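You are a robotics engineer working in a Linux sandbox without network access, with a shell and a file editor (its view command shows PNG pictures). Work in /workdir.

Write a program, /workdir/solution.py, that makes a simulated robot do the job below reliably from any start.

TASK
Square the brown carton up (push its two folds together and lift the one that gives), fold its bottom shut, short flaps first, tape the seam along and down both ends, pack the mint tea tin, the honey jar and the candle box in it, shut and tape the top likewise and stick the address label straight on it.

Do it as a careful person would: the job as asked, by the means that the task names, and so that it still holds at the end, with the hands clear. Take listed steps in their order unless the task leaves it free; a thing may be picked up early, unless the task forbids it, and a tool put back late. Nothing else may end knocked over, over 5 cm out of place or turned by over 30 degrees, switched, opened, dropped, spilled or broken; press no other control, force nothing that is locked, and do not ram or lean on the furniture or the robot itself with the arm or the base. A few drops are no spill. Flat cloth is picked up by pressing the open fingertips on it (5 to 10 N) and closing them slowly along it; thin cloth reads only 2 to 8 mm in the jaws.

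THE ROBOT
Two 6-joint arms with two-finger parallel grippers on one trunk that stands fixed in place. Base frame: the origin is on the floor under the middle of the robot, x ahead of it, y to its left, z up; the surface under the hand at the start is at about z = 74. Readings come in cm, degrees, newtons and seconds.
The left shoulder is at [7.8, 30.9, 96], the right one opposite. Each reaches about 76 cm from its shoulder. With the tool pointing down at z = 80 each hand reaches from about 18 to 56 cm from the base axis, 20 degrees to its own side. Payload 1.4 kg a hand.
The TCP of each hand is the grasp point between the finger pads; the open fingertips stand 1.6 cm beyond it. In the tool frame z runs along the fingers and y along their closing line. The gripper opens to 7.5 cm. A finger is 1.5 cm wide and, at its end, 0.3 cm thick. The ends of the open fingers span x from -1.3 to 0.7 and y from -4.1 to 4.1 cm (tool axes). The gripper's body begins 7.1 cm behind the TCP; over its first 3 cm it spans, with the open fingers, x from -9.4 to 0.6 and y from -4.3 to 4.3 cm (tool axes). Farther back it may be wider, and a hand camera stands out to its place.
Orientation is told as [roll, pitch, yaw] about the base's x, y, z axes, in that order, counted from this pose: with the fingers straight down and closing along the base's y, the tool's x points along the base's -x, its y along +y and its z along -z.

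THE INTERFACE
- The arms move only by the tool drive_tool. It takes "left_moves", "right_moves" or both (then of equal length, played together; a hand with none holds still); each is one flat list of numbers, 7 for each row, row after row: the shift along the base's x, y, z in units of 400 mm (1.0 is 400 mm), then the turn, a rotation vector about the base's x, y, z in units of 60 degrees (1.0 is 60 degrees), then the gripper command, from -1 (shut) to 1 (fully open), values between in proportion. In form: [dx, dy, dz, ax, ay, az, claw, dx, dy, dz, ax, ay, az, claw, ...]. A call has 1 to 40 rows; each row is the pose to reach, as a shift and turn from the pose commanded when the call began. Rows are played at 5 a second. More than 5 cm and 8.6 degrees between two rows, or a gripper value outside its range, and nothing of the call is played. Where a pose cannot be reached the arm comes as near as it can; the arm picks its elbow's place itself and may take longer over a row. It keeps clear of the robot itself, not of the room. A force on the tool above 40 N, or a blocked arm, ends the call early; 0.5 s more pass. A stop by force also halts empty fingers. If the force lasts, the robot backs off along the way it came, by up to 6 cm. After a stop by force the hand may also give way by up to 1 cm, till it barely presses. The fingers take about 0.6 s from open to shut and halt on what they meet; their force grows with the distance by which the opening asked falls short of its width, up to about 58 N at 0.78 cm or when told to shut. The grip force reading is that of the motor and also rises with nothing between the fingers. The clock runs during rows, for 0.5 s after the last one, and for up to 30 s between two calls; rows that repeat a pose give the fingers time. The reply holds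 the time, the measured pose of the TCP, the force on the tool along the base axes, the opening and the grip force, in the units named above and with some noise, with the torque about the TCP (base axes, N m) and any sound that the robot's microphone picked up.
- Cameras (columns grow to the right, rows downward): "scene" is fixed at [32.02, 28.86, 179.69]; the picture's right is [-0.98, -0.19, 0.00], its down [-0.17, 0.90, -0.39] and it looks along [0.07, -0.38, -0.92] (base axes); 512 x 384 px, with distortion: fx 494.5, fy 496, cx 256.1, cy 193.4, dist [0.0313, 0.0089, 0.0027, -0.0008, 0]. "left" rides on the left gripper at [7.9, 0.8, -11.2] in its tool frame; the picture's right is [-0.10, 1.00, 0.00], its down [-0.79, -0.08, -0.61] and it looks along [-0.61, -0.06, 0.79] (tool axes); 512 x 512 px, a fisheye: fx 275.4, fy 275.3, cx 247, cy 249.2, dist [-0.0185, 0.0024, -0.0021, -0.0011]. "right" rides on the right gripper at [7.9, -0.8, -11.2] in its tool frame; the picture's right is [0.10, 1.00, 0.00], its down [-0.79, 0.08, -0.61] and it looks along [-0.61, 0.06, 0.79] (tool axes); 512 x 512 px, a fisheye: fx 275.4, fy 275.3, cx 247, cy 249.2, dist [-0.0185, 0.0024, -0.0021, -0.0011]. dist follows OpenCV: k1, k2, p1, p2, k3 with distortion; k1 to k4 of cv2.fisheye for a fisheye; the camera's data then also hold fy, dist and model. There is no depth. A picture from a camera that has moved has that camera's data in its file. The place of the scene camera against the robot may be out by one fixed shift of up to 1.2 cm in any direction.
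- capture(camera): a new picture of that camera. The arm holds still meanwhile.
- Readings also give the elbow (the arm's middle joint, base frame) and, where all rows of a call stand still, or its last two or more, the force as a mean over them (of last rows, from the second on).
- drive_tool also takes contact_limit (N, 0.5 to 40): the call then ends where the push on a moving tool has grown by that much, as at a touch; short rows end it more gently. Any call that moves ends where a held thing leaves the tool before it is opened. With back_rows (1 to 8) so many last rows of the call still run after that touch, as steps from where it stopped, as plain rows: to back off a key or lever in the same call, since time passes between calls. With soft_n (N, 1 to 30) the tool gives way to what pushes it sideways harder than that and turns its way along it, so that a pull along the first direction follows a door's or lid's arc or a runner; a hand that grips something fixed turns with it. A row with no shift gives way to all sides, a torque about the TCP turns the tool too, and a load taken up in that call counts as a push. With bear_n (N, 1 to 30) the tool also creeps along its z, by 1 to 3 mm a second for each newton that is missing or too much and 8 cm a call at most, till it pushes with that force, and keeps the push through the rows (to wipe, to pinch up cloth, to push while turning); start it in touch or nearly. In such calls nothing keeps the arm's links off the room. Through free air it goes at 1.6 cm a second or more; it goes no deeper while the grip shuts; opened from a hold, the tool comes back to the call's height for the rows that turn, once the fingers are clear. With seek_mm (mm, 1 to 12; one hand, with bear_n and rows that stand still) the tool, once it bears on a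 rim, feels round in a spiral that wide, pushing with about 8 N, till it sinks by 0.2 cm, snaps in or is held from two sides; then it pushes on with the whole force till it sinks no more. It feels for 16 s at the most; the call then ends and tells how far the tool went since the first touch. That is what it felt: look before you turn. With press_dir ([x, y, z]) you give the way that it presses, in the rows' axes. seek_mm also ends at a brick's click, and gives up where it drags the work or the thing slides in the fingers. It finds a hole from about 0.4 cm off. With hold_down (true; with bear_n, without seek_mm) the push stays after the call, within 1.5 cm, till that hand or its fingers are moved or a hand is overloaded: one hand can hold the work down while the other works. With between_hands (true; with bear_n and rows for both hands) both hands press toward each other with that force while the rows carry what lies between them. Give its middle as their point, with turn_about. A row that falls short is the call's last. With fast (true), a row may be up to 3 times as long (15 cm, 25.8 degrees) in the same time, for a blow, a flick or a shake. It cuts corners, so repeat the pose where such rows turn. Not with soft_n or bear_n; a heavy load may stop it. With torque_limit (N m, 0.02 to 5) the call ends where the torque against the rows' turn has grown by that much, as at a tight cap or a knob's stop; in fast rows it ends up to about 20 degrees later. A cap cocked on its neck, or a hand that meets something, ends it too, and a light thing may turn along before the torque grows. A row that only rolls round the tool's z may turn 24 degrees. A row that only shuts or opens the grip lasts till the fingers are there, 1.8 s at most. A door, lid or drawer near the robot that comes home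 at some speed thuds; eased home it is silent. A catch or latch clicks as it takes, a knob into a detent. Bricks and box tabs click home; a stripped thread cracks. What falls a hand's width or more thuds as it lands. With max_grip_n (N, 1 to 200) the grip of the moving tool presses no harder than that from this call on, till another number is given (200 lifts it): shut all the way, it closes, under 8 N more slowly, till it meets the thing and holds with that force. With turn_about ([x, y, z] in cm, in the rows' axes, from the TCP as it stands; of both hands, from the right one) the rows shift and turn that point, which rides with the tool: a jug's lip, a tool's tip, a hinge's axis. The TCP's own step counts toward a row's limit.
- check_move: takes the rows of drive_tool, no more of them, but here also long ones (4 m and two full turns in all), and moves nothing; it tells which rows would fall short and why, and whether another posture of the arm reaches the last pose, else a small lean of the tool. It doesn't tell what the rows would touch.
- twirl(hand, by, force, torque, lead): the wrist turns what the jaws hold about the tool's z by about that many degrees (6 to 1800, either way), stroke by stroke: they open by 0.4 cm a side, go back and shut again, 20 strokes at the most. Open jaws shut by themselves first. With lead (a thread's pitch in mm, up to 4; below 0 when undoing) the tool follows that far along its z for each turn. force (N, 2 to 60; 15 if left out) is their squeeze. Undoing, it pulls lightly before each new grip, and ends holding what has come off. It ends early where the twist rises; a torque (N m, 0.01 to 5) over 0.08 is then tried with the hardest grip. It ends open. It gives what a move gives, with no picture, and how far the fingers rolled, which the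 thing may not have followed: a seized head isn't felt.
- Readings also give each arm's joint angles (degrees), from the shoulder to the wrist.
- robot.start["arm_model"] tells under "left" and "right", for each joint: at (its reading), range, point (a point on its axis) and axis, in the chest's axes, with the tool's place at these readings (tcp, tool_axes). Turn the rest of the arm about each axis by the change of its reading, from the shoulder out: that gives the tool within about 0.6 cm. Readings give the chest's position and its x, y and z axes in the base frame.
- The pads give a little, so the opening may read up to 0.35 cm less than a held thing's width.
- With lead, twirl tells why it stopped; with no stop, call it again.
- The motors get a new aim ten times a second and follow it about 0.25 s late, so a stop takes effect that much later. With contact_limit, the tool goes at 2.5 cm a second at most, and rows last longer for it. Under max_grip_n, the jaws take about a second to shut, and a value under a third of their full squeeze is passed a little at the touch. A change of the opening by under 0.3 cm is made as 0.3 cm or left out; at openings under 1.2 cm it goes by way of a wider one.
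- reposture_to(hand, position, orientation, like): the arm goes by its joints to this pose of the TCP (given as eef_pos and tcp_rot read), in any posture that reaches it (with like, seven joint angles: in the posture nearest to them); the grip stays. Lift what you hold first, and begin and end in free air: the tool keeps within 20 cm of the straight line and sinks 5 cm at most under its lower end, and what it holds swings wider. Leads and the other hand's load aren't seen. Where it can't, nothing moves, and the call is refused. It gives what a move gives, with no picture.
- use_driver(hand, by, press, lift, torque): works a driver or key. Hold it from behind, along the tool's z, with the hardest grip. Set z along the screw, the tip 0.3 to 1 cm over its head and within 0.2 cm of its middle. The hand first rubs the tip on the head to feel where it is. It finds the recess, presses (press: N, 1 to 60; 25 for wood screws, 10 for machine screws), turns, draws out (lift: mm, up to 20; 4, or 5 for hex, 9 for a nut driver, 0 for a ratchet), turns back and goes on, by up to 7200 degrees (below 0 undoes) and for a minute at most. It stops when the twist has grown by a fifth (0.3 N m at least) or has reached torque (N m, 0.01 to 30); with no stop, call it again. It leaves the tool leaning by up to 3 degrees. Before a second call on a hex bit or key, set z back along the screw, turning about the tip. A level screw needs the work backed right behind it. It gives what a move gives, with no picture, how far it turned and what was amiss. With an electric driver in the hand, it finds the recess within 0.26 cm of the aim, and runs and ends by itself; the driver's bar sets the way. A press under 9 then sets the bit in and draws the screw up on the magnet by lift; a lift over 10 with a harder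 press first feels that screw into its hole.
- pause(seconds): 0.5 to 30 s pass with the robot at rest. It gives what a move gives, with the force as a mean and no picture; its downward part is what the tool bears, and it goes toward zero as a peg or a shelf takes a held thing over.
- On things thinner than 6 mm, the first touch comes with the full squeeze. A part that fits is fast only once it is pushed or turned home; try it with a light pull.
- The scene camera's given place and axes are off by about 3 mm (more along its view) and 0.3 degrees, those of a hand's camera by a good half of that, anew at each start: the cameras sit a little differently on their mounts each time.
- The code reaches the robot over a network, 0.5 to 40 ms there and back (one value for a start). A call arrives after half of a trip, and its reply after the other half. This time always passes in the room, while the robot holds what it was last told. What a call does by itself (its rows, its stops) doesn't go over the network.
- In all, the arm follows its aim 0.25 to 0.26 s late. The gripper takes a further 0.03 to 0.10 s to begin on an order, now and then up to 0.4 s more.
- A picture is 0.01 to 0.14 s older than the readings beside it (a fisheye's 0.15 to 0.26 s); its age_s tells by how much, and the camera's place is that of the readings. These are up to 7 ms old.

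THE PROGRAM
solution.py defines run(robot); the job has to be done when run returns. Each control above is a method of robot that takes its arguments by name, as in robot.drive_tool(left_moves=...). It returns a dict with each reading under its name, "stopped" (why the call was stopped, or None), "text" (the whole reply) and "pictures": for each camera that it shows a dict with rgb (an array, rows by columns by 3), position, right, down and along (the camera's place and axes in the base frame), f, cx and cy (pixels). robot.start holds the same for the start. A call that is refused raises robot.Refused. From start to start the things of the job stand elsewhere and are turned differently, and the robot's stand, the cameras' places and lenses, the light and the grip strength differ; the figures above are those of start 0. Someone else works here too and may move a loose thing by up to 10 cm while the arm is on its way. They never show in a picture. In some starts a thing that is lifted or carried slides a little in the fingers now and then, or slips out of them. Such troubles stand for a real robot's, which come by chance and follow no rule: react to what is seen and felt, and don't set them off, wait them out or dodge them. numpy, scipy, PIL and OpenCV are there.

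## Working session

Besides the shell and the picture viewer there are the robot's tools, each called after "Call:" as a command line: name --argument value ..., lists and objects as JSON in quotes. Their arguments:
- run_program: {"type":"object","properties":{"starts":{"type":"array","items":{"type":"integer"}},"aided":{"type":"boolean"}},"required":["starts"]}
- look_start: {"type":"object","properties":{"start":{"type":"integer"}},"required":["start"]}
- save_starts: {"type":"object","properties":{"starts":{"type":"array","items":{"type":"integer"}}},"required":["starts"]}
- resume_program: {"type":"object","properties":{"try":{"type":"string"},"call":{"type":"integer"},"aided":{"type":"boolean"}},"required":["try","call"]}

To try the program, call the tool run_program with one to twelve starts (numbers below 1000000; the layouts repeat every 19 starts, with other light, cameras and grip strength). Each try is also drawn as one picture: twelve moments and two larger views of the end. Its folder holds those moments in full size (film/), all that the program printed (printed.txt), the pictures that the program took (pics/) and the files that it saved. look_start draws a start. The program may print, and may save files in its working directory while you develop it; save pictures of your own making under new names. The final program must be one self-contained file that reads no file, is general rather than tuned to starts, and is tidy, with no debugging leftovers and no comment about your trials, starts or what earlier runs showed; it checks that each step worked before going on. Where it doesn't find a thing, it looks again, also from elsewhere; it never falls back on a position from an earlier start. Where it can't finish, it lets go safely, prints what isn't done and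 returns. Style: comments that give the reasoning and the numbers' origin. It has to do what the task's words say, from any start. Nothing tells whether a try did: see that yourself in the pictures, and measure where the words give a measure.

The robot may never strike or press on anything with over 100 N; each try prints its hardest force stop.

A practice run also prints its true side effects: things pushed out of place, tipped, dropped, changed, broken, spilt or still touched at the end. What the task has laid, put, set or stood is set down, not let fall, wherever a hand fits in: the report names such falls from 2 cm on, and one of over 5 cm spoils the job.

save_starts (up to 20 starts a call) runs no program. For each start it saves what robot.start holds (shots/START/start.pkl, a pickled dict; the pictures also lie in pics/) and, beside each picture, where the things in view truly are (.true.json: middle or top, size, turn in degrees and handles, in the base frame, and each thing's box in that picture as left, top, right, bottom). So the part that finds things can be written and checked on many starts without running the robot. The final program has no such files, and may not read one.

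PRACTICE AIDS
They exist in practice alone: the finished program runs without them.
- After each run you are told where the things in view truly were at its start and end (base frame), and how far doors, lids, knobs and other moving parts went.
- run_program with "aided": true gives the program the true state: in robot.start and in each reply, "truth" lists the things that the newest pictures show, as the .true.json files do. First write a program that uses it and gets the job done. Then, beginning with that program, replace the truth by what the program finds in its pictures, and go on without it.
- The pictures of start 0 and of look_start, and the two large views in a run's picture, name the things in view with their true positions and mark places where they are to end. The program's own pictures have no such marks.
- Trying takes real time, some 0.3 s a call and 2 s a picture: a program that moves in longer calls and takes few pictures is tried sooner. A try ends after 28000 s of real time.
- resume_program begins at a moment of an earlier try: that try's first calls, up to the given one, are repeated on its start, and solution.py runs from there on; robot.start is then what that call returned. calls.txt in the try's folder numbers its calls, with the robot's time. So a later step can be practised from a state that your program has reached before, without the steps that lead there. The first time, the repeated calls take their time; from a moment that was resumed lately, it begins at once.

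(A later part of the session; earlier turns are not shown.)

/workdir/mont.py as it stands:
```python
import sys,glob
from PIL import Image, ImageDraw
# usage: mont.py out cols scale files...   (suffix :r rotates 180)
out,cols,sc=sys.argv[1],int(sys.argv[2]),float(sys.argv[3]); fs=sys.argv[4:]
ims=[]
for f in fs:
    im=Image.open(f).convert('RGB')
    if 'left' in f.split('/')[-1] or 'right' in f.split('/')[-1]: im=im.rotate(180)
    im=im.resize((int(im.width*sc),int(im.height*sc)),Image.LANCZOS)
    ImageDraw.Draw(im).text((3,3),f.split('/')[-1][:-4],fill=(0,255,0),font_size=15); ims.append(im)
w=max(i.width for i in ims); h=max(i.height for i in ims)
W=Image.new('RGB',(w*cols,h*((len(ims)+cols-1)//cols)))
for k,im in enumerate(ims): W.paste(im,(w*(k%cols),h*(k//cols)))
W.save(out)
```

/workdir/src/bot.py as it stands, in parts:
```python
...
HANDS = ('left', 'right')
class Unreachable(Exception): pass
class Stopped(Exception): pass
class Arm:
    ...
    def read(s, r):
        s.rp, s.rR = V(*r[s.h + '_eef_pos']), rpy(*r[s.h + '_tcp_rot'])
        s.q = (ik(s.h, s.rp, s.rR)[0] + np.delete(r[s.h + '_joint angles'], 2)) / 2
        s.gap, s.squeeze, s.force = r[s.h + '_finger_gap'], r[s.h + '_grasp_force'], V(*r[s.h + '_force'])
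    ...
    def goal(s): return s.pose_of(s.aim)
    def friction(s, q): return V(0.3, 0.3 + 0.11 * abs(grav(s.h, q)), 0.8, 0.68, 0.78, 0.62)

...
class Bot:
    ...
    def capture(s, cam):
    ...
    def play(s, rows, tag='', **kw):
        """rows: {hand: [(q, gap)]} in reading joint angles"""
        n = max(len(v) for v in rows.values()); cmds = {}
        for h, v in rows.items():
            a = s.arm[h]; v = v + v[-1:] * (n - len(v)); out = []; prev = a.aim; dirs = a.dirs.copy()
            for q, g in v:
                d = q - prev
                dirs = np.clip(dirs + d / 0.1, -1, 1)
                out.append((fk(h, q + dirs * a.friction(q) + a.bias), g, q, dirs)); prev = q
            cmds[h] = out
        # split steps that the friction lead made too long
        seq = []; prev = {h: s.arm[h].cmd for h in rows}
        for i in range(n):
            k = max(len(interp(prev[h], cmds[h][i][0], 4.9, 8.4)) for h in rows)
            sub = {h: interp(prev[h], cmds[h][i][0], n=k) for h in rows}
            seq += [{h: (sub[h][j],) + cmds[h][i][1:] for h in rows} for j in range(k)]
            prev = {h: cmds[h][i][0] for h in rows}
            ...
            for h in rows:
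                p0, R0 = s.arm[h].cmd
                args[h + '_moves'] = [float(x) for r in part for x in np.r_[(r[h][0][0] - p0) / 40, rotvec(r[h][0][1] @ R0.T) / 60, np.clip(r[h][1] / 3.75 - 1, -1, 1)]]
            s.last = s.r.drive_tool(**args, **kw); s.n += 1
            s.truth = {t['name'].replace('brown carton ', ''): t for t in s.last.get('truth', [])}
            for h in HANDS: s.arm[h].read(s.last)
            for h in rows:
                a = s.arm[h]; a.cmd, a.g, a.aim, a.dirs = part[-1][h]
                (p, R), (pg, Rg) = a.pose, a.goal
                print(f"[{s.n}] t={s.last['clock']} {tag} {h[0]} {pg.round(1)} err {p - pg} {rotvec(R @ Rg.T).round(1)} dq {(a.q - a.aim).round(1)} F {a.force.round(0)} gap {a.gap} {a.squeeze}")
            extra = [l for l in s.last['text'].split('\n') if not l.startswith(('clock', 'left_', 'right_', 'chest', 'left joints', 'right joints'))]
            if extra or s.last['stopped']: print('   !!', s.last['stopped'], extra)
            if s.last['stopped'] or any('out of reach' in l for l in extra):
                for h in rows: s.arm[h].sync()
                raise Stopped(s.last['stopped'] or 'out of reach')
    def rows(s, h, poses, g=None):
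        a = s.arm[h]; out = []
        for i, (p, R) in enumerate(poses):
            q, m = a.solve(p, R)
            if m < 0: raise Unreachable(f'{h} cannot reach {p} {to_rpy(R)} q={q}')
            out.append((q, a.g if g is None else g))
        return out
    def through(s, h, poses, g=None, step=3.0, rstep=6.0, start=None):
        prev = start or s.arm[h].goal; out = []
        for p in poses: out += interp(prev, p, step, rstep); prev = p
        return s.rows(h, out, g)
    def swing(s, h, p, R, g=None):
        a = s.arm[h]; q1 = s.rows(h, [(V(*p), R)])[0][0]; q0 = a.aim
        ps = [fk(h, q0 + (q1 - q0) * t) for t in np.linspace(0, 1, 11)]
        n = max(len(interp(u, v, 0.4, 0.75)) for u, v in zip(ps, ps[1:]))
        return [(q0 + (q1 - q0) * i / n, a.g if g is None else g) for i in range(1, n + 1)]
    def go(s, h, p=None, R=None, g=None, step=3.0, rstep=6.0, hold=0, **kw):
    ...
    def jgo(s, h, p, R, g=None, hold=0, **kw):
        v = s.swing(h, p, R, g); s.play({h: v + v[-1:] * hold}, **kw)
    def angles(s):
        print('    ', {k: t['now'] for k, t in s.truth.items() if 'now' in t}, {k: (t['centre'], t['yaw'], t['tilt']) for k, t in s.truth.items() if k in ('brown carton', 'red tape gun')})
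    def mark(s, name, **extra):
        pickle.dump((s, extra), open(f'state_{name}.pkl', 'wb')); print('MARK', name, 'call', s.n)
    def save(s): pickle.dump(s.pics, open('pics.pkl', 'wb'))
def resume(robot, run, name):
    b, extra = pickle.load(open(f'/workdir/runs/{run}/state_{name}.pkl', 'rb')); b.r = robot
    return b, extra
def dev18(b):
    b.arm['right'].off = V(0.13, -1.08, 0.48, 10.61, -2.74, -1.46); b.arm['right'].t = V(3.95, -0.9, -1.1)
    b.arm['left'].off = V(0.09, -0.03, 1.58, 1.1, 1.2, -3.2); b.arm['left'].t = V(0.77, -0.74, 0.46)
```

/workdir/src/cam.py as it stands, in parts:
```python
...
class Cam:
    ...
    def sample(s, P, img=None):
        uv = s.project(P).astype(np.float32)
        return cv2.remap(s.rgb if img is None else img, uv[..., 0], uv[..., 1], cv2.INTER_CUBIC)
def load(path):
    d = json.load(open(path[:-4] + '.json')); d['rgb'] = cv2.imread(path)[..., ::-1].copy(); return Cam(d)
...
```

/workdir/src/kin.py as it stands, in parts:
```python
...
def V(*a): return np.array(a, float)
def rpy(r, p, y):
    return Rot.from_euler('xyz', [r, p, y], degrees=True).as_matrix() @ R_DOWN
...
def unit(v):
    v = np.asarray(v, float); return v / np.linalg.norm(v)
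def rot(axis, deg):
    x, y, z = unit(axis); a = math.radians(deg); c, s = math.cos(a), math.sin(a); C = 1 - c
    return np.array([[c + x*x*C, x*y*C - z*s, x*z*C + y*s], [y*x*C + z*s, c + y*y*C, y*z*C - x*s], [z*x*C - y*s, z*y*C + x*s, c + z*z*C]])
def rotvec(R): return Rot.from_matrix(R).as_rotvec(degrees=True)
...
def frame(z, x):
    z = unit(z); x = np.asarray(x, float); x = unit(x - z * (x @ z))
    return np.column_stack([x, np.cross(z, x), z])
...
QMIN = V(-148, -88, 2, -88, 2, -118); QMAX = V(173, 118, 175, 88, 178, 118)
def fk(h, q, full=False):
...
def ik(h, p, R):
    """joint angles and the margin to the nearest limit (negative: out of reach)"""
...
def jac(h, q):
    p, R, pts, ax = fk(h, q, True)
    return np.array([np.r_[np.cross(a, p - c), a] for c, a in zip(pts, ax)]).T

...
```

```bash
cd /workdir; cat > last.sh <<'E'
#!/bin/bash
# last.sh [cols scale]: print the newest run's log and make a montage of its pictures
R=$(ls -d /workdir/runs/* | tail -1); echo $R; cut -c1-${W:-230} $R/out.txt | tail -${N:-60}
F=$(ls $R/pics/*.png | grep -v /000_); [ -n "$F" ] && python3 /workdir/mont.py /workdir/v/a.png ${1:-4} ${2:-0.75} $(echo "$F" | tail -${K:-12})
E
chmod +x last.sh; ./last.sh
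```

```text
/workdir/runs/005_start18
[ 0.03 -0.34 -0.94] [-0.05  0.57 -0.82]
[1] t=3.6  l [39.6  4.9 89.5] err [-0.31 -0.03 -0.19] [ 0.4  0.1 -1.3] dq [ 0.4  0.2  0.   0.3  0.1 -1. ] F [-7.  1. -1.] gap 0.0 37.9
[1] t=3.6  r [ 43.1 -36.9  87.3] err [ 0.1  -0.36 -0.26] [-0.1  0.3 -0.5] dq [-0.4  0.7 -0.6  0.   0.2  0.1] F [-4.  2.  0.] gap 0.0 37.7
[2] t=5.7  l [39.6  4.9 78.5] err [-0.52 -0.15 -0.2 ] [ 0.2  0.7 -0.3] dq [ 0.5  0.1  0.4  0.2 -0.1  0.2] F [ 0. -1.  2.] gap 0.0 37.5
[2] t=5.7  r [ 43.1 -36.9  78.3] err [-0.15 -0.23 -0.19] [ 0.   0.3 -0.4] dq [-0.4  0.3  0.  -0.   0.1  0. ] F [ 0. -0.  2.] gap 0.0 38.3
[3] t=6.7  l [39.6  4.9 76.5] err [-0.36 -0.23  0.16] [ 0.2  0.4 -0.2] dq [ 0.5 -0.2 -0.   0.6  0.   0.3] F [-0.  1.  4.] gap 0.0 36.9
[3] t=6.7  r [ 43.1 -36.9  76.3] err [-0.34 -0.17 -0.17] [ 0.3  0.8 -0.5] dq [-0.5  0.4  0.1  0.3 -0.   0. ] F [ 0. -2.  4.] gap 0.0 37.6
[4] t=7.4  l [39.6  4.9 76. ] err [-0.33 -0.25  0.65] [ 0.1  0.4 -0.1] dq [ 0.5 -0.9 -0.1  1.3 -0.   0.4] F [-2.  0.  6.] gap 0.0 37.9
[4] t=7.4  r [ 43.1 -36.9  75.8] err [-0.32 -0.19  0.3 ] [ 0.3  0.7 -0.5] dq [-0.5 -0.2 -0.   1.  -0.  -0. ] F [-0.  0.  4.] gap 0.0 37.7
[5] t=8.1  l [39.6  4.9 75.6] err [-0.33 -0.26  1.  ] [ 0.1  0.4 -0.1] dq [ 0.5 -1.4 -0.2  1.9 -0.   0.4] F [-4.  1.  9.] gap 0.0 37.1
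[5] t=8.1  r [ 43.1 -36.9  75.4] err [-0.31 -0.15  0.62] [ 0.4  0.7 -0.6] dq [-0.5 -0.7  0.   1.4 -0.1  0. ] F [-0. -0.  5.] gap 0.0 36.9
[6] t=8.8  l [39.6  4.9 75.2] err [-0.3  -0.27  1.39] [0.1 0.4 0. ] dq [ 0.5 -2.  -0.2  2.4 -0.   0.5] F [-6.  3. 10.] gap 0.0 37.7
[6] t=8.8  r [ 43.1 -36.9  75. ] err [-0.29  0.21  0.84] [ 1.2  0.8 -0.7] dq [-0.3 -0.7 -0.   1.8 -0.9  0.2] F [-2.  2.  7.] gap 0.0 37.4
MARK down call 8
[9] t=10.0  l [39.7  3.7 75.5] err [-0.34  0.54  1.05] [1.5 1.2 1.3] dq [-0.2 -1.7 -0.1  3.2  1.   1. ] F [-8.  5.  9.] gap 0.0 37.7
[9] t=10.0  r [ 43.  -35.9  75.3] err [-0.08  0.03  0.45] [ 0.9  0.5 -0.7] dq [-0.4 -0.1 -0.4  1.2 -0.7  0.2] F [ 5. -3. -0.] gap 0.0 38.1
     {'left wall': 2.0, 'right wall': 2.0, 'right bottom flap': -0.0, 'left top flap': 0.0, 'left bottom flap': 0.0, 'back wall': 178.0, 'back bottom flap': 0.0, 'front bottom flap': 0.0} {'brown carton': ([40.7, -8.1, 74.2], -85.
[10] t=11.1  l [39.7  3.7 75.5] err [-0.34  0.55  1.02] [1.7 1.2 1.4] dq [-0.1 -1.6 -0.2  3.3  1.1  1.1] F [-9.  4.  9.] gap 0.0 37.8
[10] t=11.1  r [ 42.9 -34.9  75.3] err [ 0.11 -0.36  0.37] [-0.  -0.4 -0.4] dq [-0.5 -0.5 -0.2  0.4 -0.1 -0.2] F [ 4. -6. -1.] gap 0.0 38.0
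     {'right wall': 2.0, 'left wall': 2.0, 'right bottom flap': -0.0, 'left top flap': 0.0, 'back wall': 178.0, 'left bottom flap': 0.0, 'back bottom flap': 0.0, 'front bottom flap': 0.0} {'brown carton': ([40.7, -8.1, 74.2], -85.
[11] t=12.2  l [39.7  3.7 75.5] err [-0.34  0.55  1.02] [1.7 1.2 1.4] dq [-0.1 -1.6 -0.2  3.3  1.1  1.1] F [-9.  4.  8.] gap 0.0 38.0
[11] t=12.2  r [ 42.8 -33.9  75.3] err [ 0.21 -0.83  0.34] [-0.7 -0.7 -0.5] dq [-1.  -0.6 -0.4  0.3  0.6 -0.3] F [ 4. -5.  2.] gap 0.0 37.8
     {'right wall': 2.0, 'left wall': 2.0, 'right bottom flap': -0.0, 'back wall': 178.0, 'left top flap': 0.0, 'left bottom flap': 0.0, 'back bottom flap': 0.0, 'front bottom flap': 0.0} {'brown carton': ([40.7, -7.9, 74.2], -85.
[12] t=13.2  l [39.7  3.7 75.5] err [-0.3   0.55  1.03] [1.7 1.2 1.4] dq [-0.1 -1.6 -0.3  3.4  1.2  1.1] F [-7.  5. 10.] gap 0.0 37.6
[12] t=13.2  r [ 42.8 -32.9  75.3] err [ 0.38 -1.01  0.37] [-1.5 -1.1 -0.2] dq [-0.9 -0.8 -0.5  0.1  1.2 -0.5] F [ 4. -6.  1.] gap 0.0 37.6
     {'left wall': 2.0, 'right wall': 2.0, 'right bottom flap': -0.0, 'left top flap': 0.0, 'left bottom flap': 0.0, 'back wall': 178.0, 'back bottom flap': 0.0, 'front bottom flap': 0.0, 'back top flap': 0.0} {'brown carton': ([4
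[13] t=14.1  l [39.7  3.7 75.5] err [-0.3   0.55  1.03] [1.7 1.2 1.4] dq [-0.1 -1.6 -0.2  3.4  1.2  1.1] F [-8.  6.  9.] gap 0.0 38.0
[13] t=14.1  r [ 42.7 -31.9  75.3] err [ 0.48 -1.11  0.33] [-1.6 -1.3 -0.2] dq [-1.  -0.7 -0.6  0.1  1.3 -0.6] F [ 4. -6.  1.] gap 0.0 37.9
     {'left wall': 2.0, 'right wall': 2.0, 'right bottom flap': -0.0, 'left top flap': 0.0, 'left bottom flap': 0.0, 'back wall': 178.0, 'back bottom flap': 0.0, 'front bottom flap': 0.0, 'back top flap': 0.0} {'brown carton': ([4
     {'left wall': 2.0, 'right wall': 2.0, 'right bottom flap': -0.0, 'left top flap': 0.0, 'left bottom flap': 0.0, 'back wall': 178.0, 'back bottom flap': 0.0, 'front top flap': 0.0, 'front bottom flap': 0.0} {'brown carton': ([
```

View /workdir/v/a.png

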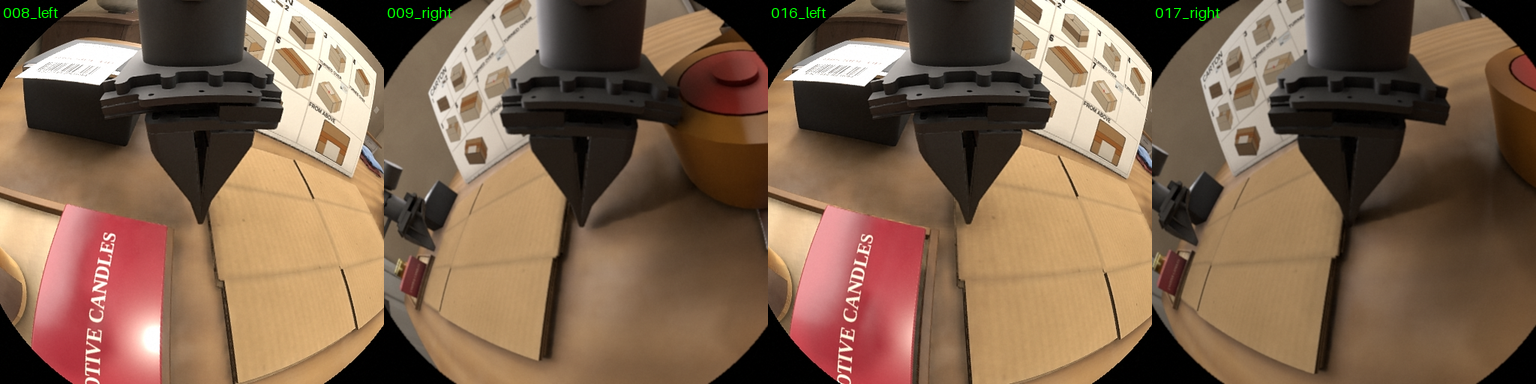

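```bash
cd /workdir; cat > src/exp.py <<'E'
from bot import *
def run(robot):
    b = Bot(robot); dev18(b)
    try:
        b.play({'left': b.swing('left', (28,14,99), rot(Z,-40)@rpy(0,-32,0)@rot(Z,0), g=0), 'right': b.swing('right', (36,-16,88), rpy(0,0,0), g=0)})
        for g in (0, 7.5):
            for pitch, roll in ((0,0),(-35,0),(0,35)):
                for yaw in ((-60,-30,0,30,60,90,120) if pitch == roll == 0 else (90,45,0,-45)):
                    R = rpy(roll, pitch, 0) @ rot(Z, -yaw)
                    p = V(36,-14,96) - R @ V(-4.4,0,-10)
                    try: b.jgo('right', p, R, g=g, hold=3)
                    except Unreachable as e: print(e); continue
                    b.capture('left'); b.capture('scene')
    finally: b.save()
E
```

```text
(no output)
```

Call:
run_program --starts '[18]'

```text
start 18: the program ran to its end; ended at 81 s after 91 calls; force stops 0; side effects: none; picture: runs/006_start18/film.png
truly, at the start (base frame, cm): brown carton middle [40.7, -8.1, 74.2], turned -85.0 degrees; mint tea tin middle [31.5, 24.4, 78.0], turned -90.0 degrees; brown carton inside top [36.5, -8.5, 81.8], turned -85.0 degrees; honey jar middle [31.5, 17.0, 77.8], turned -90.0 degrees; candle box middle [31.5, 9.6, 77.1], turned 0.0 degrees; address label middle [49.4, 17.0, 81.5], turned -90.0 degrees; brown carton front bottom flap middle [32.1, -8.8, 74.2], turned to 0.0 degrees (shut 90.0, open 0.0); brown carton left bottom flap middle [32.2, -5.3, 74.8], turned to 0.0 degrees (shut 90.0, open 0.0); brown carton left wall middle [40.4, -4.6, 74.8], turned to 2.0 degrees (shut 90.0, open 0.0); brown carton back bottom flap middle [33.3, -23.8, 75.1], turned to 0.0 degrees (shut 90.0, open 0.0); brown carton back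 wall middle [41.9, -23.1, 75.1], turned to 178.0 degrees (shut 90.0, open 0.0); brown carton left top flap middle [48.7, -4.0, 74.8], turned to 0.0 degrees (shut 90.0, open 0.0); brown carton front top flap middle [49.3, -7.4, 74.2], turned to 0.0 degrees (shut 90.0, open 0.0); brown carton back top flap middle [50.5, -22.4, 75.1], turned to 0.0 degrees (shut 90.0, open 0.0); gift tray middle [31.5, 17.0, 74.7], turned -90.0 degrees; leaflet middle [69.0, -15.0, 87.3], turned -90.0 degrees
truly, at the end (base frame, cm): brown carton middle [40.7, -8.1, 74.2], turned -85.0 degrees; mint tea tin middle [31.5, 24.4, 78.0], turned -90.0 degrees; brown carton inside top [36.5, -8.5, 81.8], turned -85.0 degrees; honey jar middle [31.5, 17.0, 77.8], turned -90.0 degrees; candle box middle [31.5, 9.6, 77.1], turned 0.0 degrees; address label middle [49.4, 17.0, 81.5], turned -90.0 degrees; brown carton left bottom flap middle [32.2, -5.3, 74.8], turned to 0.0 degrees (shut 90.0, open 0.0); brown carton front bottom flap middle [32.1, -8.8, 74.2], turned to 0.0 degrees (shut 90.0, open 0.0); brown carton left wall middle [40.4, -4.6, 74.8], turned to 2.0 degrees (shut 90.0, open 0.0); brown carton left top flap middle [48.7, -4.0, 74.8], turned to 0.0 degrees (shut 90.0, open 0.0); brown carton front top flap middle [49.3, -7.4, 74.2], turned to 0.0 degrees (shut 90.0, open 0.0); brown carton back bottom flap middle [33.3, -23.8, 75.1], turned to 0.0 degrees (shut 90.0, open 0.0); brown carton back wall middle [41.9, -23.1, 75.1], turned to 178.0 degrees (shut 90.0, open 0.0); gift tray middle [31.5, 17.0, 74.7], turned -90.0 degrees; brown carton back top flap middle [50.5, -22.4, 75.1], turned to 0.0 degrees (shut 90.0, open 0.0); label feeder middle [52.0, 17.0, 77.7], turned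 -90.0 degrees
truly, parts that move: brown carton front bottom flap turns from 90 (shut) to 0 (open) degrees: 0 at the start, 0 to 0 on the way, 0 at the end; brown carton left bottom flap turns from 90 (shut) to 0 (open) degrees: 0 at the start, 0 to 0 on the way, 0 at the end; brown carton left wall turns from 90 (shut) to 0 (open) degrees: 2 at the start, 2 to 2 on the way, 2 at the end; brown carton back bottom flap turns from 90 (shut) to 0 (open) degrees: 0 at the start, 0 to 0 on the way, 0 at the end; brown carton back wall turns from 90 (shut) to 0 (open) degrees: 178 at the start, 178 to 178 on the way, 178 at the end; brown carton left top flap turns from 90 (shut) to 0 (open) degrees: 0 at the start, 0 to 0 on the way, 0 at the end; brown carton front top flap turns from 90 (shut) to 0 (open) degrees: 0 at the start, 0 to 0 on the way, 0 at the end; brown carton back top flap turns from 90 (shut) to 0 (open) degrees: 0 at the start, 0 to 0 on the way, 0 at the end
wall 78
```

```bash
cd /workdir; R=$(ls -d runs/* | tail -1); grep -c . $R/out.txt; grep -v '^\[' $R/out.txt; python3 mont.py v/a.png 4 0.75 $(ls $R/pics/*left.png | sed -n '2p;4p;7p;10p;17p;19p;22p;28p')
```

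```text
32
```

View /workdir/v/a.png

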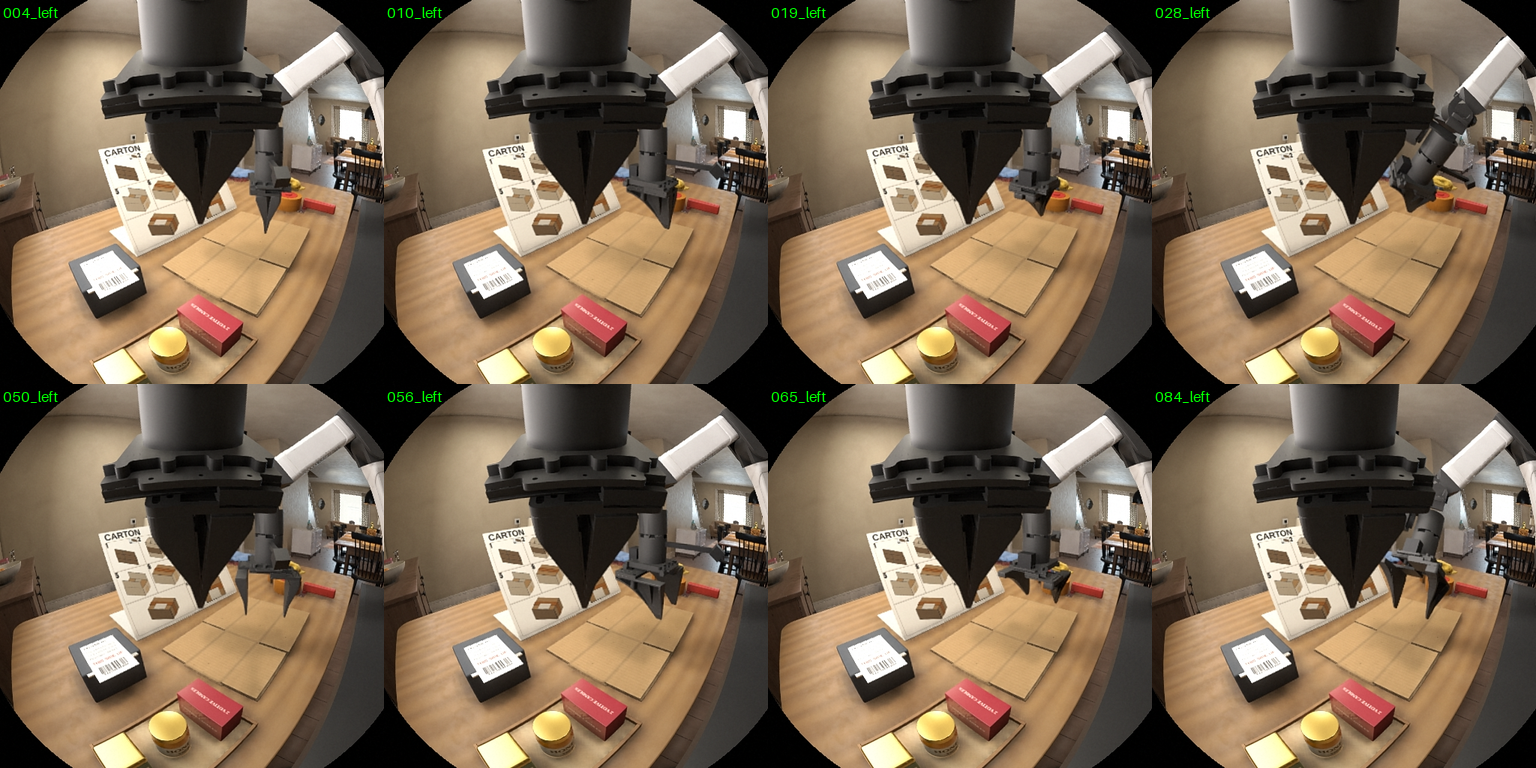

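```bash
cd /workdir; cat > t.py <<'E'
import sys,pickle; sys.path.insert(0,'src')
from cam import *
pics=[c for c in pickle.load(open('runs/006_start18/pics.pkl','rb')) if c.name=='left']
def view(c,ax,off):
    (p,R),g,q=c.hands['right']; res=0.05
    us=np.arange(-13,11,res) if ax==0 else np.arange(-9,9,res); zs=np.arange(-22,4,res)
    o=[0,0,0]; o[ax]=us[None,:]; o[1-ax]=off; o[2]=zs[:,None]
    P=np.stack(np.broadcast_arrays(*o),-1)@R.T+p; im=(255*(c.sample(P)/255.)**0.55).astype(np.uint8).copy()
    for z in range(-22,4,2): r=int((z-zs[0])/res); im[r,::4]=(0,255,255); cv2.putText(im,str(z),(0,r),0,0.4,(0,255,0))
    for u in range(int(us[0])+1,int(us[-1]),2): r=int((u-us[0])/res); im[::4,r]=(0,255,255); cv2.putText(im,str(u),(r,10),0,0.4,(0,255,0))
    return im
for i,c in enumerate(pics):
    (p,R),g,q=c.hands['right']; d=R.T@unit(c.p-(p+R@V(-2,0,-5))); c.d=d
cl=[c for c in pics if c.hands['right'][1]<1]; op=[c for c in pics if c.hands['right'][1]>1]
a=max(cl,key=lambda c:abs(c.d[1])); b=max(cl,key=lambda c:abs(c.d[0])); e=max(op,key=lambda c:abs(c.d[1])); f=max(op,key=lambda c:abs(c.d[0]))
print([x.d.round(2) for x in (a,b,e,f)])
cv2.imwrite('v/a.png',np.hstack([view(a,0,0),view(b,1,0),view(e,0,4*np.sign(e.d[1])),view(f,1,0)])[...,::-1])
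E
python3 t.py
```

```text
[array([-0.13,  0.94, -0.32]), array([-0.95, -0.07, -0.31]), array([-0.12,  0.94, -0.32]), array([-0.95, -0.07, -0.3 ])]
```

View /workdir/v/a.png

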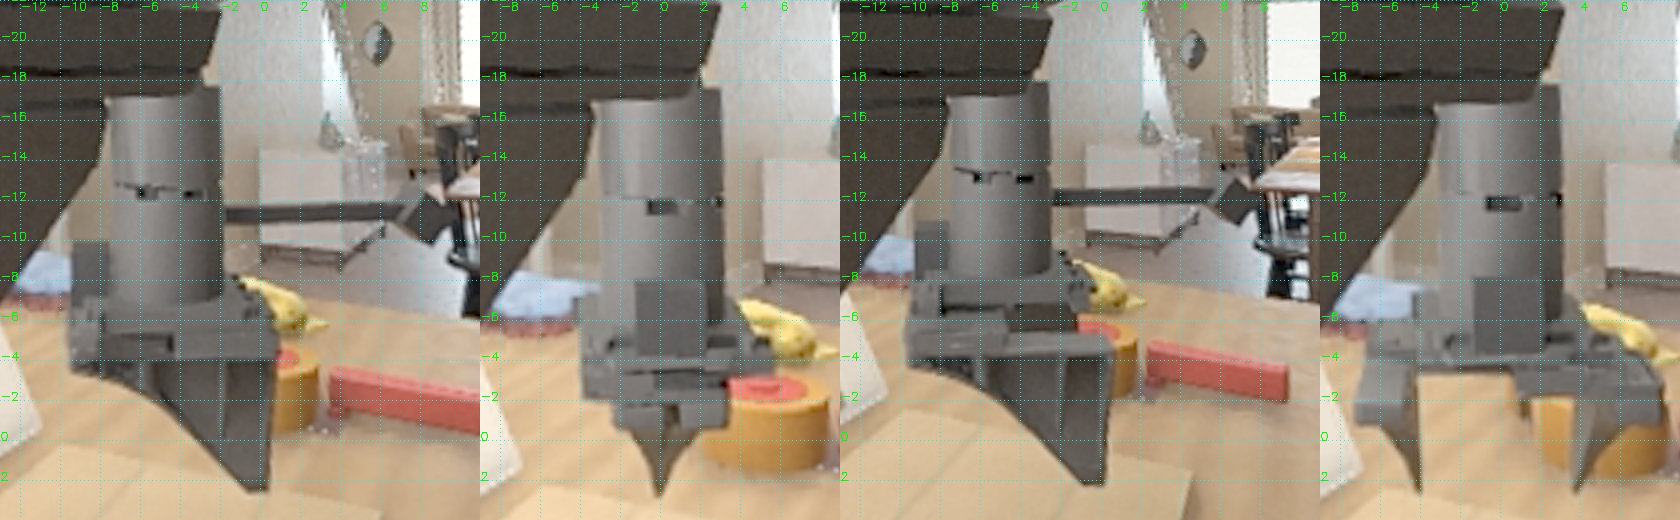

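```bash
cd /workdir; python3 - <<'E'
import re
s=open('src/bot.py').read()
s=s.replace('''print(f"[{s.n}] t={s.last['clock']} {tag} {h[0]} {pg.round(1)} err {p - pg} {rotvec(R @ Rg.T).round(1)} dq {(a.q - a.aim).round(1)} F {a.force.round(0)} gap {a.gap} {a.squeeze}")''',
'''f = lambda v, d=1: ' '.join(f'{x:.{d}f}' for x in v)
                print(f"[{s.n}] {tag} {h[0]} {f(pg)} e {f(p - pg)} r {f(rotvec(R @ Rg.T), 0)} F {f(a.force, 0)}" + (f" gap {a.gap}" if abs(a.gap - a.g) > 0.15 else ''))''')
s=s.replace('''        print('    ', {k: t['now'] for k, t in s.truth.items() if 'now' in t}, {k: (t['centre'], t['yaw'], t['tilt']) for k, t in s.truth.items() if k in ('brown carton', 'red tape gun')})''',
'''        sh = lambda k: ''.join(w[0].upper() if w == 'back' else w[0] for w in k.split()[:2])
        print('    ', ' '.join(f"{sh(k)}={t['now']:.0f}" for k, t in sorted(s.truth.items(), key=lambda k: k[0].split()[1:] ) if 'now' in t), *[(k[:3], t['centre'], t['yaw'], t['tilt']) for k, t in s.truth.items() if k in ('brown carton', 'red tape gun')])''')
open('src/bot.py','w').write(s)
E
cat > src/exp.py <<'E'
from bot import *
def tip(p, R, off=(-0.3, 0, 1.6)): return V(*p) - R @ V(*off), R
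def run(robot):
    b = Bot(robot); dev18(b)
    try:
        C = V(40.68, -8.1, 74); ex = rot(Z, -85.2) @ X; ey = np.cross(Z, ex)
        W = lambda u, v, z: C + ex * u + ey * v + Z * z
        RL = rot(ey, -3) @ frame(-Z, -ey); RR = rot(ey, 18) @ frame(-Z, -ey)
        b.play({'left': b.swing('left', *tip(W(-12.2, 0, 14), RL), g=0), 'right': b.swing('right', *tip(W(27.3, 0, 12), RR), g=0)})
        for z in (1, 0.3, -0.3):
            b.play({'left': b.through('left', [tip(W(-12.2, 0, z), RL)], step=1.5), 'right': b.through('right', [tip(W(27.3, 0, z), RR)], step=1.5)})
        b.capture('scene'); b.mark('down')
        for u in (26, 25, 24, 23):
            b.play({'left': b.through('left', [tip(W(-11.3+(26-u)*0.7, 0, -0.2), RL)], step=0.5), 'right': b.through('right', [tip(W(u, 0, 0.0), RR)], step=0.5)}); b.angles()
        b.capture('left'); b.capture('right'); b.capture('scene'); b.angles(); b.mark('push')
        for th in (5, 10, 20, 30, 45):
            u, z = 11 + 15 * math.cos(math.radians(th)), 15 * math.sin(math.radians(th))
            b.play({'left': b.through('left', [tip(W(-10, 0, -0.2), RL)], step=0.5), 'right': b.through('right', [tip(W(u-2.5+th/40, 0, z-0.3-th/40), RR)], step=0.5)}); b.angles()
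        b.capture('left'); b.capture('right'); b.capture('scene'); b.angles(); b.mark('up')
    finally: b.save()
E
```

```text
(no output)
```

Call:
run_program --starts '[18]' --aided true

```text
start 18: the program ran to its end; ended at 19 s after 20 calls; force stops 0; side effects: parcel right is still touched; parcel left is still touched; picture: runs/007_start18/film.png
truly, at the start (base frame, cm): brown carton middle [40.7, -8.1, 74.2], turned -85.0 degrees; mint tea tin middle [31.5, 24.4, 78.0], turned -90.0 degrees; brown carton inside top [36.5, -8.5, 81.8], turned -85.0 degrees; honey jar middle [31.5, 17.0, 77.8], turned -90.0 degrees; candle box middle [31.5, 9.6, 77.1], turned 0.0 degrees; address label middle [49.4, 17.0, 81.5], turned -90.0 degrees; brown carton front bottom flap middle [32.1, -8.8, 74.2], turned to 0.0 degrees (shut 90.0, open 0.0); brown carton left bottom flap middle [32.2, -5.3, 74.8], turned to 0.0 degrees (shut 90.0, open 0.0); brown carton left wall middle [40.4, -4.6, 74.8], turned to 2.0 degrees (shut 90.0, open 0.0); brown carton back bottom flap middle [33.3, -23.8, 75.1], turned to 0.0 degrees (shut 90.0, open 0.0); brown carton back wall middle [41.9, -23.1, 75.1], turned to 178.0 degrees (shut 90.0, open 0.0); brown carton left top flap middle [48.7, -4.0, 74.8], turned to 0.0 degrees (shut 90.0, open 0.0); brown carton front top flap middle [49.3, -7.4, 74.2], turned to 0.0 degrees (shut 90.0, open 0.0); brown carton back top flap middle [50.5, -22.4, 75.1], turned to 0.0 degrees (shut 90.0, open 0.0); gift tray middle [31.5, 17.0, 74.7], turned -90.0 degrees; leaflet middle [69.0, -15.0, 87.3], turned -90.0 degrees
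truly, at the end (base frame, cm): brown carton middle [41.0, -7.2, 76.8], turned -84.0 degrees; mint tea tin middle [31.5, 24.4, 78.0], turned -90.0 degrees; brown carton inside top [36.6, -5.9, 84.2], turned -84.0 degrees; honey jar middle [31.5, 17.0, 77.8], turned -90.0 degrees; candle box middle [31.5, 9.6, 77.1], turned 0.0 degrees; address label middle [49.4, 17.0, 81.5], turned -90.0 degrees; brown carton left wall middle [40.6, -3.7, 76.6], turned to 2.0 degrees (shut 90.0, open 0.0); brown carton right wall middle [42.9, -25.1, 81.4], turned to 2.0 degrees (shut 90.0, open 0.0); brown carton right bottom flap middle [34.7, -25.9, 81.4], turned to -0.0 degrees (shut 90.0, open 0.0); brown carton left bottom flap middle [32.4, -4.6, 76.6], turned to 0.0 degrees (shut 90.0, open 0.0); brown carton left top flap middle [48.8, -2.8, 76.6], turned to 0.0 degrees (shut 90.0, open 0.0); brown carton back wall middle [42.5, -21.5, 81.2], turned to 178.0 degrees (shut 90.0, open 0.0); brown carton back bottom flap middle [33.9, -22.4, 81.2], turned to 0.0 degrees (shut 90.0, open 0.0); brown carton front bottom flap middle [32.4, -8.1, 76.8], turned to 0.0 degrees (shut 90.0, open 0.0); brown carton front top flap middle [49.6, -6.3, 76.8], turned to 0.0 degrees (shut 90.0, open 0.0); brown carton back top flap middle [51.1, -20.6, 81.2], turned to 0.0 degrees (shut 90.0, open 0.0)
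truly, parts that move: brown carton front bottom flap turns from 90 (shut) to 0 (open) degrees: 0 at the start, 0 to 0 on the way, 0 at the end; brown carton left bottom flap turns from 90 (shut) to 0 (open) degrees: 0 at the start, 0 to 0 on the way, 0 at the end; brown carton left wall turns from 90 (shut) to 0 (open) degrees: 2 at the start, 2 to 2 on the way, 2 at the end; brown carton back bottom flap turns from 90 (shut) to 0 (open) degrees: 0 at the start, 0 to 0 on the way, 0 at the end; brown carton back wall turns from 90 (shut) to 0 (open) degrees: 178 at the start, 178 to 178 on the way, 178 at the end; brown carton left top flap turns from 90 (shut) to 0 (open) degrees: 0 at the start, 0 to 0 on the way, 0 at the end; brown carton front top flap turns from 90 (shut) to 0 (open) degrees: 0 at the start, 0 to 0 on the way, 0 at the end; brown carton back top flap turns from 90 (shut) to 0 (open) degrees: 0 at the start, 0 to 0 on the way, 0 at the end
wall 24
```

```bash
cd /workdir; K=6 ./last.sh 3 0.8
```

```text
/workdir/runs/007_start18
[1]  l 39.4 4.1 89.6 e -0.4 -0.2 -0.1 r -0 0 -2 F -7 2 -1
[1]  r 42.7 -35.8 87.5 e -0.0 -0.2 -0.3 r -0 0 -0 F 0 0 2
[2]  l 39.4 4.1 76.6 e -0.6 -0.3 -0.2 r 0 1 -0 F 0 -1 1
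[2]  r 42.7 -35.8 76.5 e -0.2 -0.1 -0.2 r -0 0 -0 F 0 0 2
[3]  l 39.4 4.1 75.9 e -0.4 -0.5 -0.1 r -0 0 -0 F -0 1 2
[3]  r 42.7 -35.8 75.8 e -0.1 -0.1 -0.1 r -0 0 -0 F 1 -1 3
[4]  l 39.4 4.1 75.3 e -0.3 -0.6 0.3 r -0 0 -0 F -0 -0 5
[4]  r 42.7 -35.8 75.2 e 0.0 -0.2 0.3 r -0 -0 -0 F -0 -1 6
MARK down call 5
[6]  l 39.4 3.2 75.4 e -0.5 0.1 0.2 r 0 1 -0 F -6 4 2
[6]  r 42.6 -34.5 75.5 e 0.2 -0.6 0.2 r -1 -1 -0 F 4 -3 -1
     lb=0 Bb=0 fb=0 lt=0 ft=0 Bt=0 lw=2 Bw=178 ('bro', [40.7, -8.1, 74.2], -85.0, 0) ('red', [40.6, -50.0, 76.9], 0.0, 0)
[7]  l 39.5 2.5 75.4 e -0.4 0.5 0.2 r 1 1 0 F -4 5 3
[7]  r 42.5 -33.5 75.5 e 0.4 -0.9 0.2 r -1 -1 -0 F 4 -5 0
     lb=0 Bb=0 fb=0 lt=0 ft=0 Bt=0 lw=2 Bw=178 ('bro', [40.7, -8.0, 74.2], -85.0, 0) ('red', [40.6, -50.0, 76.9], 0.0, 0)
[8]  l 39.5 1.8 75.4 e -0.5 1.2 0.2 r 2 2 -0 F -6 8 3
[8]  r 42.4 -32.5 75.5 e 0.5 -1.8 0.2 r -3 -1 0 F 3 -7 -0
     lb=0 Bb=0 fb=0 lt=0 ft=0 Bt=0 lw=2 Bw=178 ('bro', [40.7, -8.0, 74.2], -85.0, 0) ('red', [40.6, -50.0, 76.9], 0.0, 0)
[9]  l 39.6 1.1 75.4 e -0.6 2.0 0.3 r 3 2 -0 F -6 8 3
[9]  r 42.3 -31.5 75.5 e 0.6 -2.5 0.2 r -4 -1 -0 F 4 -8 1
     lb=0 Bb=0 fb=0 lt=0 ft=0 Bt=0 lw=2 Bw=178 ('bro', [40.7, -7.8, 74.2], -85.0, 0) ('red', [40.6, -50.0, 76.9], 0.0, 0)
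     rb=-0 lb=0 Bb=0 fb=0 lt=0 ft=0 Bt=0 lw=2 rw=2 Bw=178 ('bro', [40.7, -7.8, 74.2], -85.0, 0)
MARK push call 12
[13]  l 39.5 1.9 75.4 e -0.5 1.3 0.4 r 2 1 -0 F 5 -2 2
[13]  r 42.4 -32.1 76.4 e 0.4 -2.0 -0.4 r -4 -1 0 F -1 -3 -2
     rb=-0 lb=0 Bb=0 fb=0 lt=0 ft=0 Bt=0 lw=2 rw=2 Bw=178 ('bro', [40.7, -7.8, 74.2], -85.0, 0)
[14]  l 39.5 1.9 75.4 e -0.5 1.3 0.4 r 2 1 -0 F 4 -2 0
[14]  r 42.4 -32.1 77.6 e 0.4 -2.0 -0.4 r -4 -1 0 F 0 -4 -3
     rb=-0 lb=0 Bb=0 fb=0 lt=0 ft=0 Bt=0 lw=2 rw=2 Bw=178 ('bro', [40.7, -7.8, 74.6], -85.0, 2)
[15]  l 39.5 1.9 75.4 e -0.5 1.3 0.3 r 2 1 -0 F 5 -2 3
[15]  r 42.4 -31.6 79.9 e 0.5 -2.2 -0.3 r -4 -1 0 F -0 -6 -3
     rb=-0 lb=0 Bb=0 fb=0 lt=0 ft=0 Bt=0 lw=2 rw=2 Bw=178 ('bro', [40.7, -7.7, 75.3], -85.0, 6)
[16]  l 39.5 1.9 75.4 e -0.5 1.4 0.4 r 2 1 -0 F 4 -0 0
[16]  r 42.3 -30.8 82.0 e 0.8 -2.6 -0.2 r -5 -2 -0 F 0 -6 -2
     rb=-0 lb=0 Bb=0 fb=0 lt=0 ft=0 Bt=0 lw=2 rw=2 Bw=178 ('bro', [40.9, -7.6, 75.9], -84.0, 9)
[17]  l 39.5 1.9 75.4 e -0.4 1.6 0.4 r 3 1 -0 F 4 -1 2
[17]  r 42.1 -28.8 84.7 e 1.1 -3.6 -0.1 r -7 -3 0 F 0 -9 -2
     rb=-0 lb=0 Bb=0 fb=0 lt=0 ft=0 Bt=0 lw=2 rw=2 Bw=178 ('bro', [41.0, -7.2, 76.8], -84.0, 14)
     rb=-0 lb=0 Bb=0 fb=0 lt=0 ft=0 Bt=0 lw=2 rw=2 Bw=178 ('bro', [41.0, -7.2, 76.8], -84.0, 14)
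MARK up call 20
```

View /workdir/v/a.png

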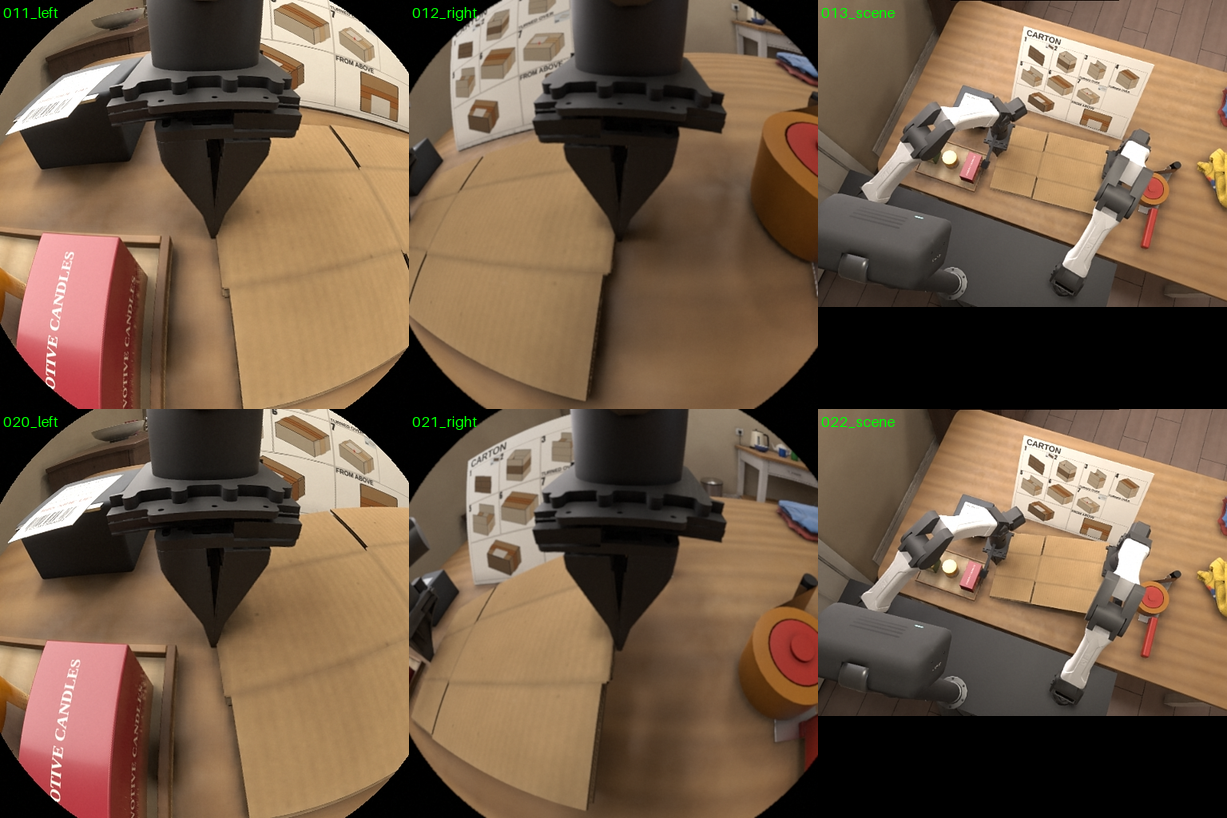

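```bash
cd /workdir; python3 - <<'E'
s=open('src/bot.py').read()
s=s.replace('''            for q, g in v:
                d = q - prev
                dirs = np.clip(dirs + d / 0.1, -1, 1)
                out.append((fk(h, q + dirs * a.friction(q) + a.bias), g, q, dirs)); prev = q''','''            for q, g, F in v:
                d = q - prev
                dirs = np.clip(dirs + d / 0.1, -1, 1)
                lead = dirs * a.friction(q) + a.bias + (0 if F is None else a.give(q, F))
                out.append((fk(h, np.clip(q + lead, QMIN + 0.3, QMAX - 0.3)), g, q, dirs)); prev = q''')
s=s.replace('''    def friction(s, q):''','''    def give(s, q, F):
        J = jac(s.h, q + s.off); J[:3] /= 100
        return np.degrees(J.T @ np.r_[F, np.zeros(6 - len(F))] / KP)
    def friction(s, q):''')
s=s.replace("class Unreachable","KP = V(80, 80, 80, 10, 10, 10)\nclass Unreachable")
s=s.replace("def rows(s, h, poses, g=None):","def rows(s, h, poses, g=None, F=None):").replace("out.append((q, a.g if g is None else g))","out.append((q, a.g if g is None else g, F))")
s=s.replace("def through(s, h, poses, g=None, step=3.0, rstep=6.0, start=None):","def through(s, h, poses, g=None, step=3.0, rstep=6.0, start=None, F=None):").replace("return s.rows(h, out, g)","return s.rows(h, out, g, F)")
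s=s.replace("a.g if g is None else g) for i in range(1, n + 1)]","a.g if g is None else g, None) for i in range(1, n + 1)]")
s=s.replace("                (p, R), (pg, Rg) = a.pose, a.goal\n","                (p, R), (pg, Rg) = a.pose, a.goal\n                s.log.append((h, a.q.copy(), ik(h, *a.cmd)[0], a.force, V(*s.last[h + '_torque'])))\n")
s=s.replace("    def save(s): pickle.dump(s.pics, open('pics.pkl', 'wb'))","    def save(s): pickle.dump(s.pics, open('pics.pkl', 'wb')); pickle.dump(s.log, open('log.pkl', 'wb'))")
open('src/bot.py','w').write(s)
E
cat > src/exp.py <<'E'
from bot import *
def tip(p, R, off=(-0.3, 0, 1.6)): return V(*p) - R @ V(*off), R
def run(robot):
    b, _ = resume(robot, '007_start18', 'down')
    try:
        C = V(40.68, -8.1, 74); ex = rot(Z, -85.2) @ X; ey = np.cross(Z, ex)
        W = lambda u, v, z: C + ex * u + ey * v + Z * z
        RL = rot(ey, -3) @ frame(-Z, -ey); RR = rot(ey, 18) @ frame(-Z, -ey)
        for F in (2, 5, 8, 11, 14, 17, 20, 24, 28):
            z = min(1.5, F / 8)
            b.play({'left': b.through('left', [tip(W(-11.3, 0, -0.1), RL)], F=ex*F-Z*2)*2, 'right': b.through('right', [tip(W(26.3, 0, z), RR)], F=-ex*F)*2}, tag=F); b.angles()
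            if b.truth.get('back wall', {'now': 180})['now'] < 170: break
        b.capture('left'); b.capture('right'); b.capture('scene'); b.angles(); b.mark('push')
    finally: b.save()
E
```

```text
(no output)
```

Call:
resume_program --try "007_start18" --call 5 --aided true

```text
start 18: the program ran to its end; ended at 16 s after 12 calls; force stops 0; side effects: parcel right is still touched; parcel left is still touched; picture: runs/008_start18/film.png
truly, at the start (base frame, cm): brown carton middle [40.7, -8.1, 74.2], turned -85.0 degrees; mint tea tin middle [31.5, 24.4, 78.0], turned -90.0 degrees; brown carton inside top [36.5, -8.5, 81.8], turned -85.0 degrees; honey jar middle [31.5, 17.0, 77.8], turned -90.0 degrees; candle box middle [31.5, 9.6, 77.1], turned 0.0 degrees; address label middle [49.4, 17.0, 81.5], turned -90.0 degrees; brown carton front bottom flap middle [32.1, -8.8, 74.2], turned to 0.0 degrees (shut 90.0, open 0.0); brown carton left bottom flap middle [32.2, -5.3, 74.8], turned to 0.0 degrees (shut 90.0, open 0.0); brown carton left wall middle [40.4, -4.6, 74.8], turned to 2.0 degrees (shut 90.0, open 0.0); brown carton back bottom flap middle [33.3, -23.8, 75.1], turned to 0.0 degrees (shut 90.0, open 0.0); brown carton back wall middle [41.9, -23.1, 75.1], turned to 178.0 degrees (shut 90.0, open 0.0); brown carton left top flap middle [48.7, -4.0, 74.8], turned to 0.0 degrees (shut 90.0, open 0.0); brown carton front top flap middle [49.3, -7.4, 74.2], turned to 0.0 degrees (shut 90.0, open 0.0); brown carton back top flap middle [50.5, -22.4, 75.1], turned to 0.0 degrees (shut 90.0, open 0.0); gift tray middle [31.5, 17.0, 74.7], turned -90.0 degrees; leaflet middle [69.0, -15.0, 87.3], turned -90.0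 degrees
truly, at the end (base frame, cm): brown carton middle [40.7, -7.8, 74.7], turned -86.0 degrees; mint tea tin middle [31.5, 24.4, 78.0], turned -90.0 degrees; brown carton inside top [36.5, -7.8, 82.4], turned -86.0 degrees; honey jar middle [31.5, 17.0, 77.8], turned -90.0 degrees; candle box middle [31.5, 9.6, 77.1], turned 0.0 degrees; address label middle [49.4, 17.0, 81.5], turned -90.0 degrees; brown carton left wall middle [40.4, -4.3, 75.2], turned to 2.0 degrees (shut 90.0, open 0.0); brown carton right wall middle [42.1, -26.2, 75.8], turned to 2.0 degrees (shut 90.0, open 0.0); brown carton right bottom flap middle [33.9, -26.8, 75.8], turned to -0.0 degrees (shut 90.0, open 0.0); brown carton left bottom flap middle [32.2, -4.9, 75.2], turned to 0.0 degrees (shut 90.0, open 0.0); brown carton left top flap middle [48.7, -3.6, 75.2], turned to 0.0 degrees (shut 90.0, open 0.0); brown carton back wall middle [41.8, -22.7, 76.3], turned to 178.0 degrees (shut 90.0, open 0.0); brown carton back bottom flap middle [33.2, -23.3, 76.3], turned to 0.0 degrees (shut 90.0, open 0.0); brown carton front bottom flap middle [32.1, -8.4, 74.7], turned to 0.0 degrees (shut 90.0, open 0.0); brown carton front top flap middle [49.3, -7.1, 74.7], turned to 0.0 degrees (shut 90.0, open 0.0); red tape gun middle [40.6, -50.0, 76.9], turned 0.0 degrees
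truly, parts that move: brown carton front bottom flap turns from 90 (shut) to 0 (open) degrees: 0 at the start, 0 to 0 on the way, 0 at the end; brown carton left bottom flap turns from 90 (shut) to 0 (open) degrees: 0 at the start, 0 to 0 on the way, 0 at the end; brown carton left wall turns from 90 (shut) to 0 (open) degrees: 2 at the start, 2 to 2 on the way, 2 at the end; brown carton back bottom flap turns from 90 (shut) to 0 (open) degrees: 0 at the start, 0 to 0 on the way, 0 at the end; brown carton back wall turns from 90 (shut) to 0 (open) degrees: 178 at the start, 178 to 178 on the way, 178 at the end; brown carton left top flap turns from 90 (shut) to 0 (open) degrees: 0 at the start, 0 to 0 on the way, 0 at the end; brown carton front top flap turns from 90 (shut) to 0 (open) degrees: 0 at the start, 0 to 0 on the way, 0 at the end; brown carton back top flap turns from 90 (shut) to 0 (open) degrees: 0 at the start, 0 to 0 on the way, 0 at the end
wall 11
```

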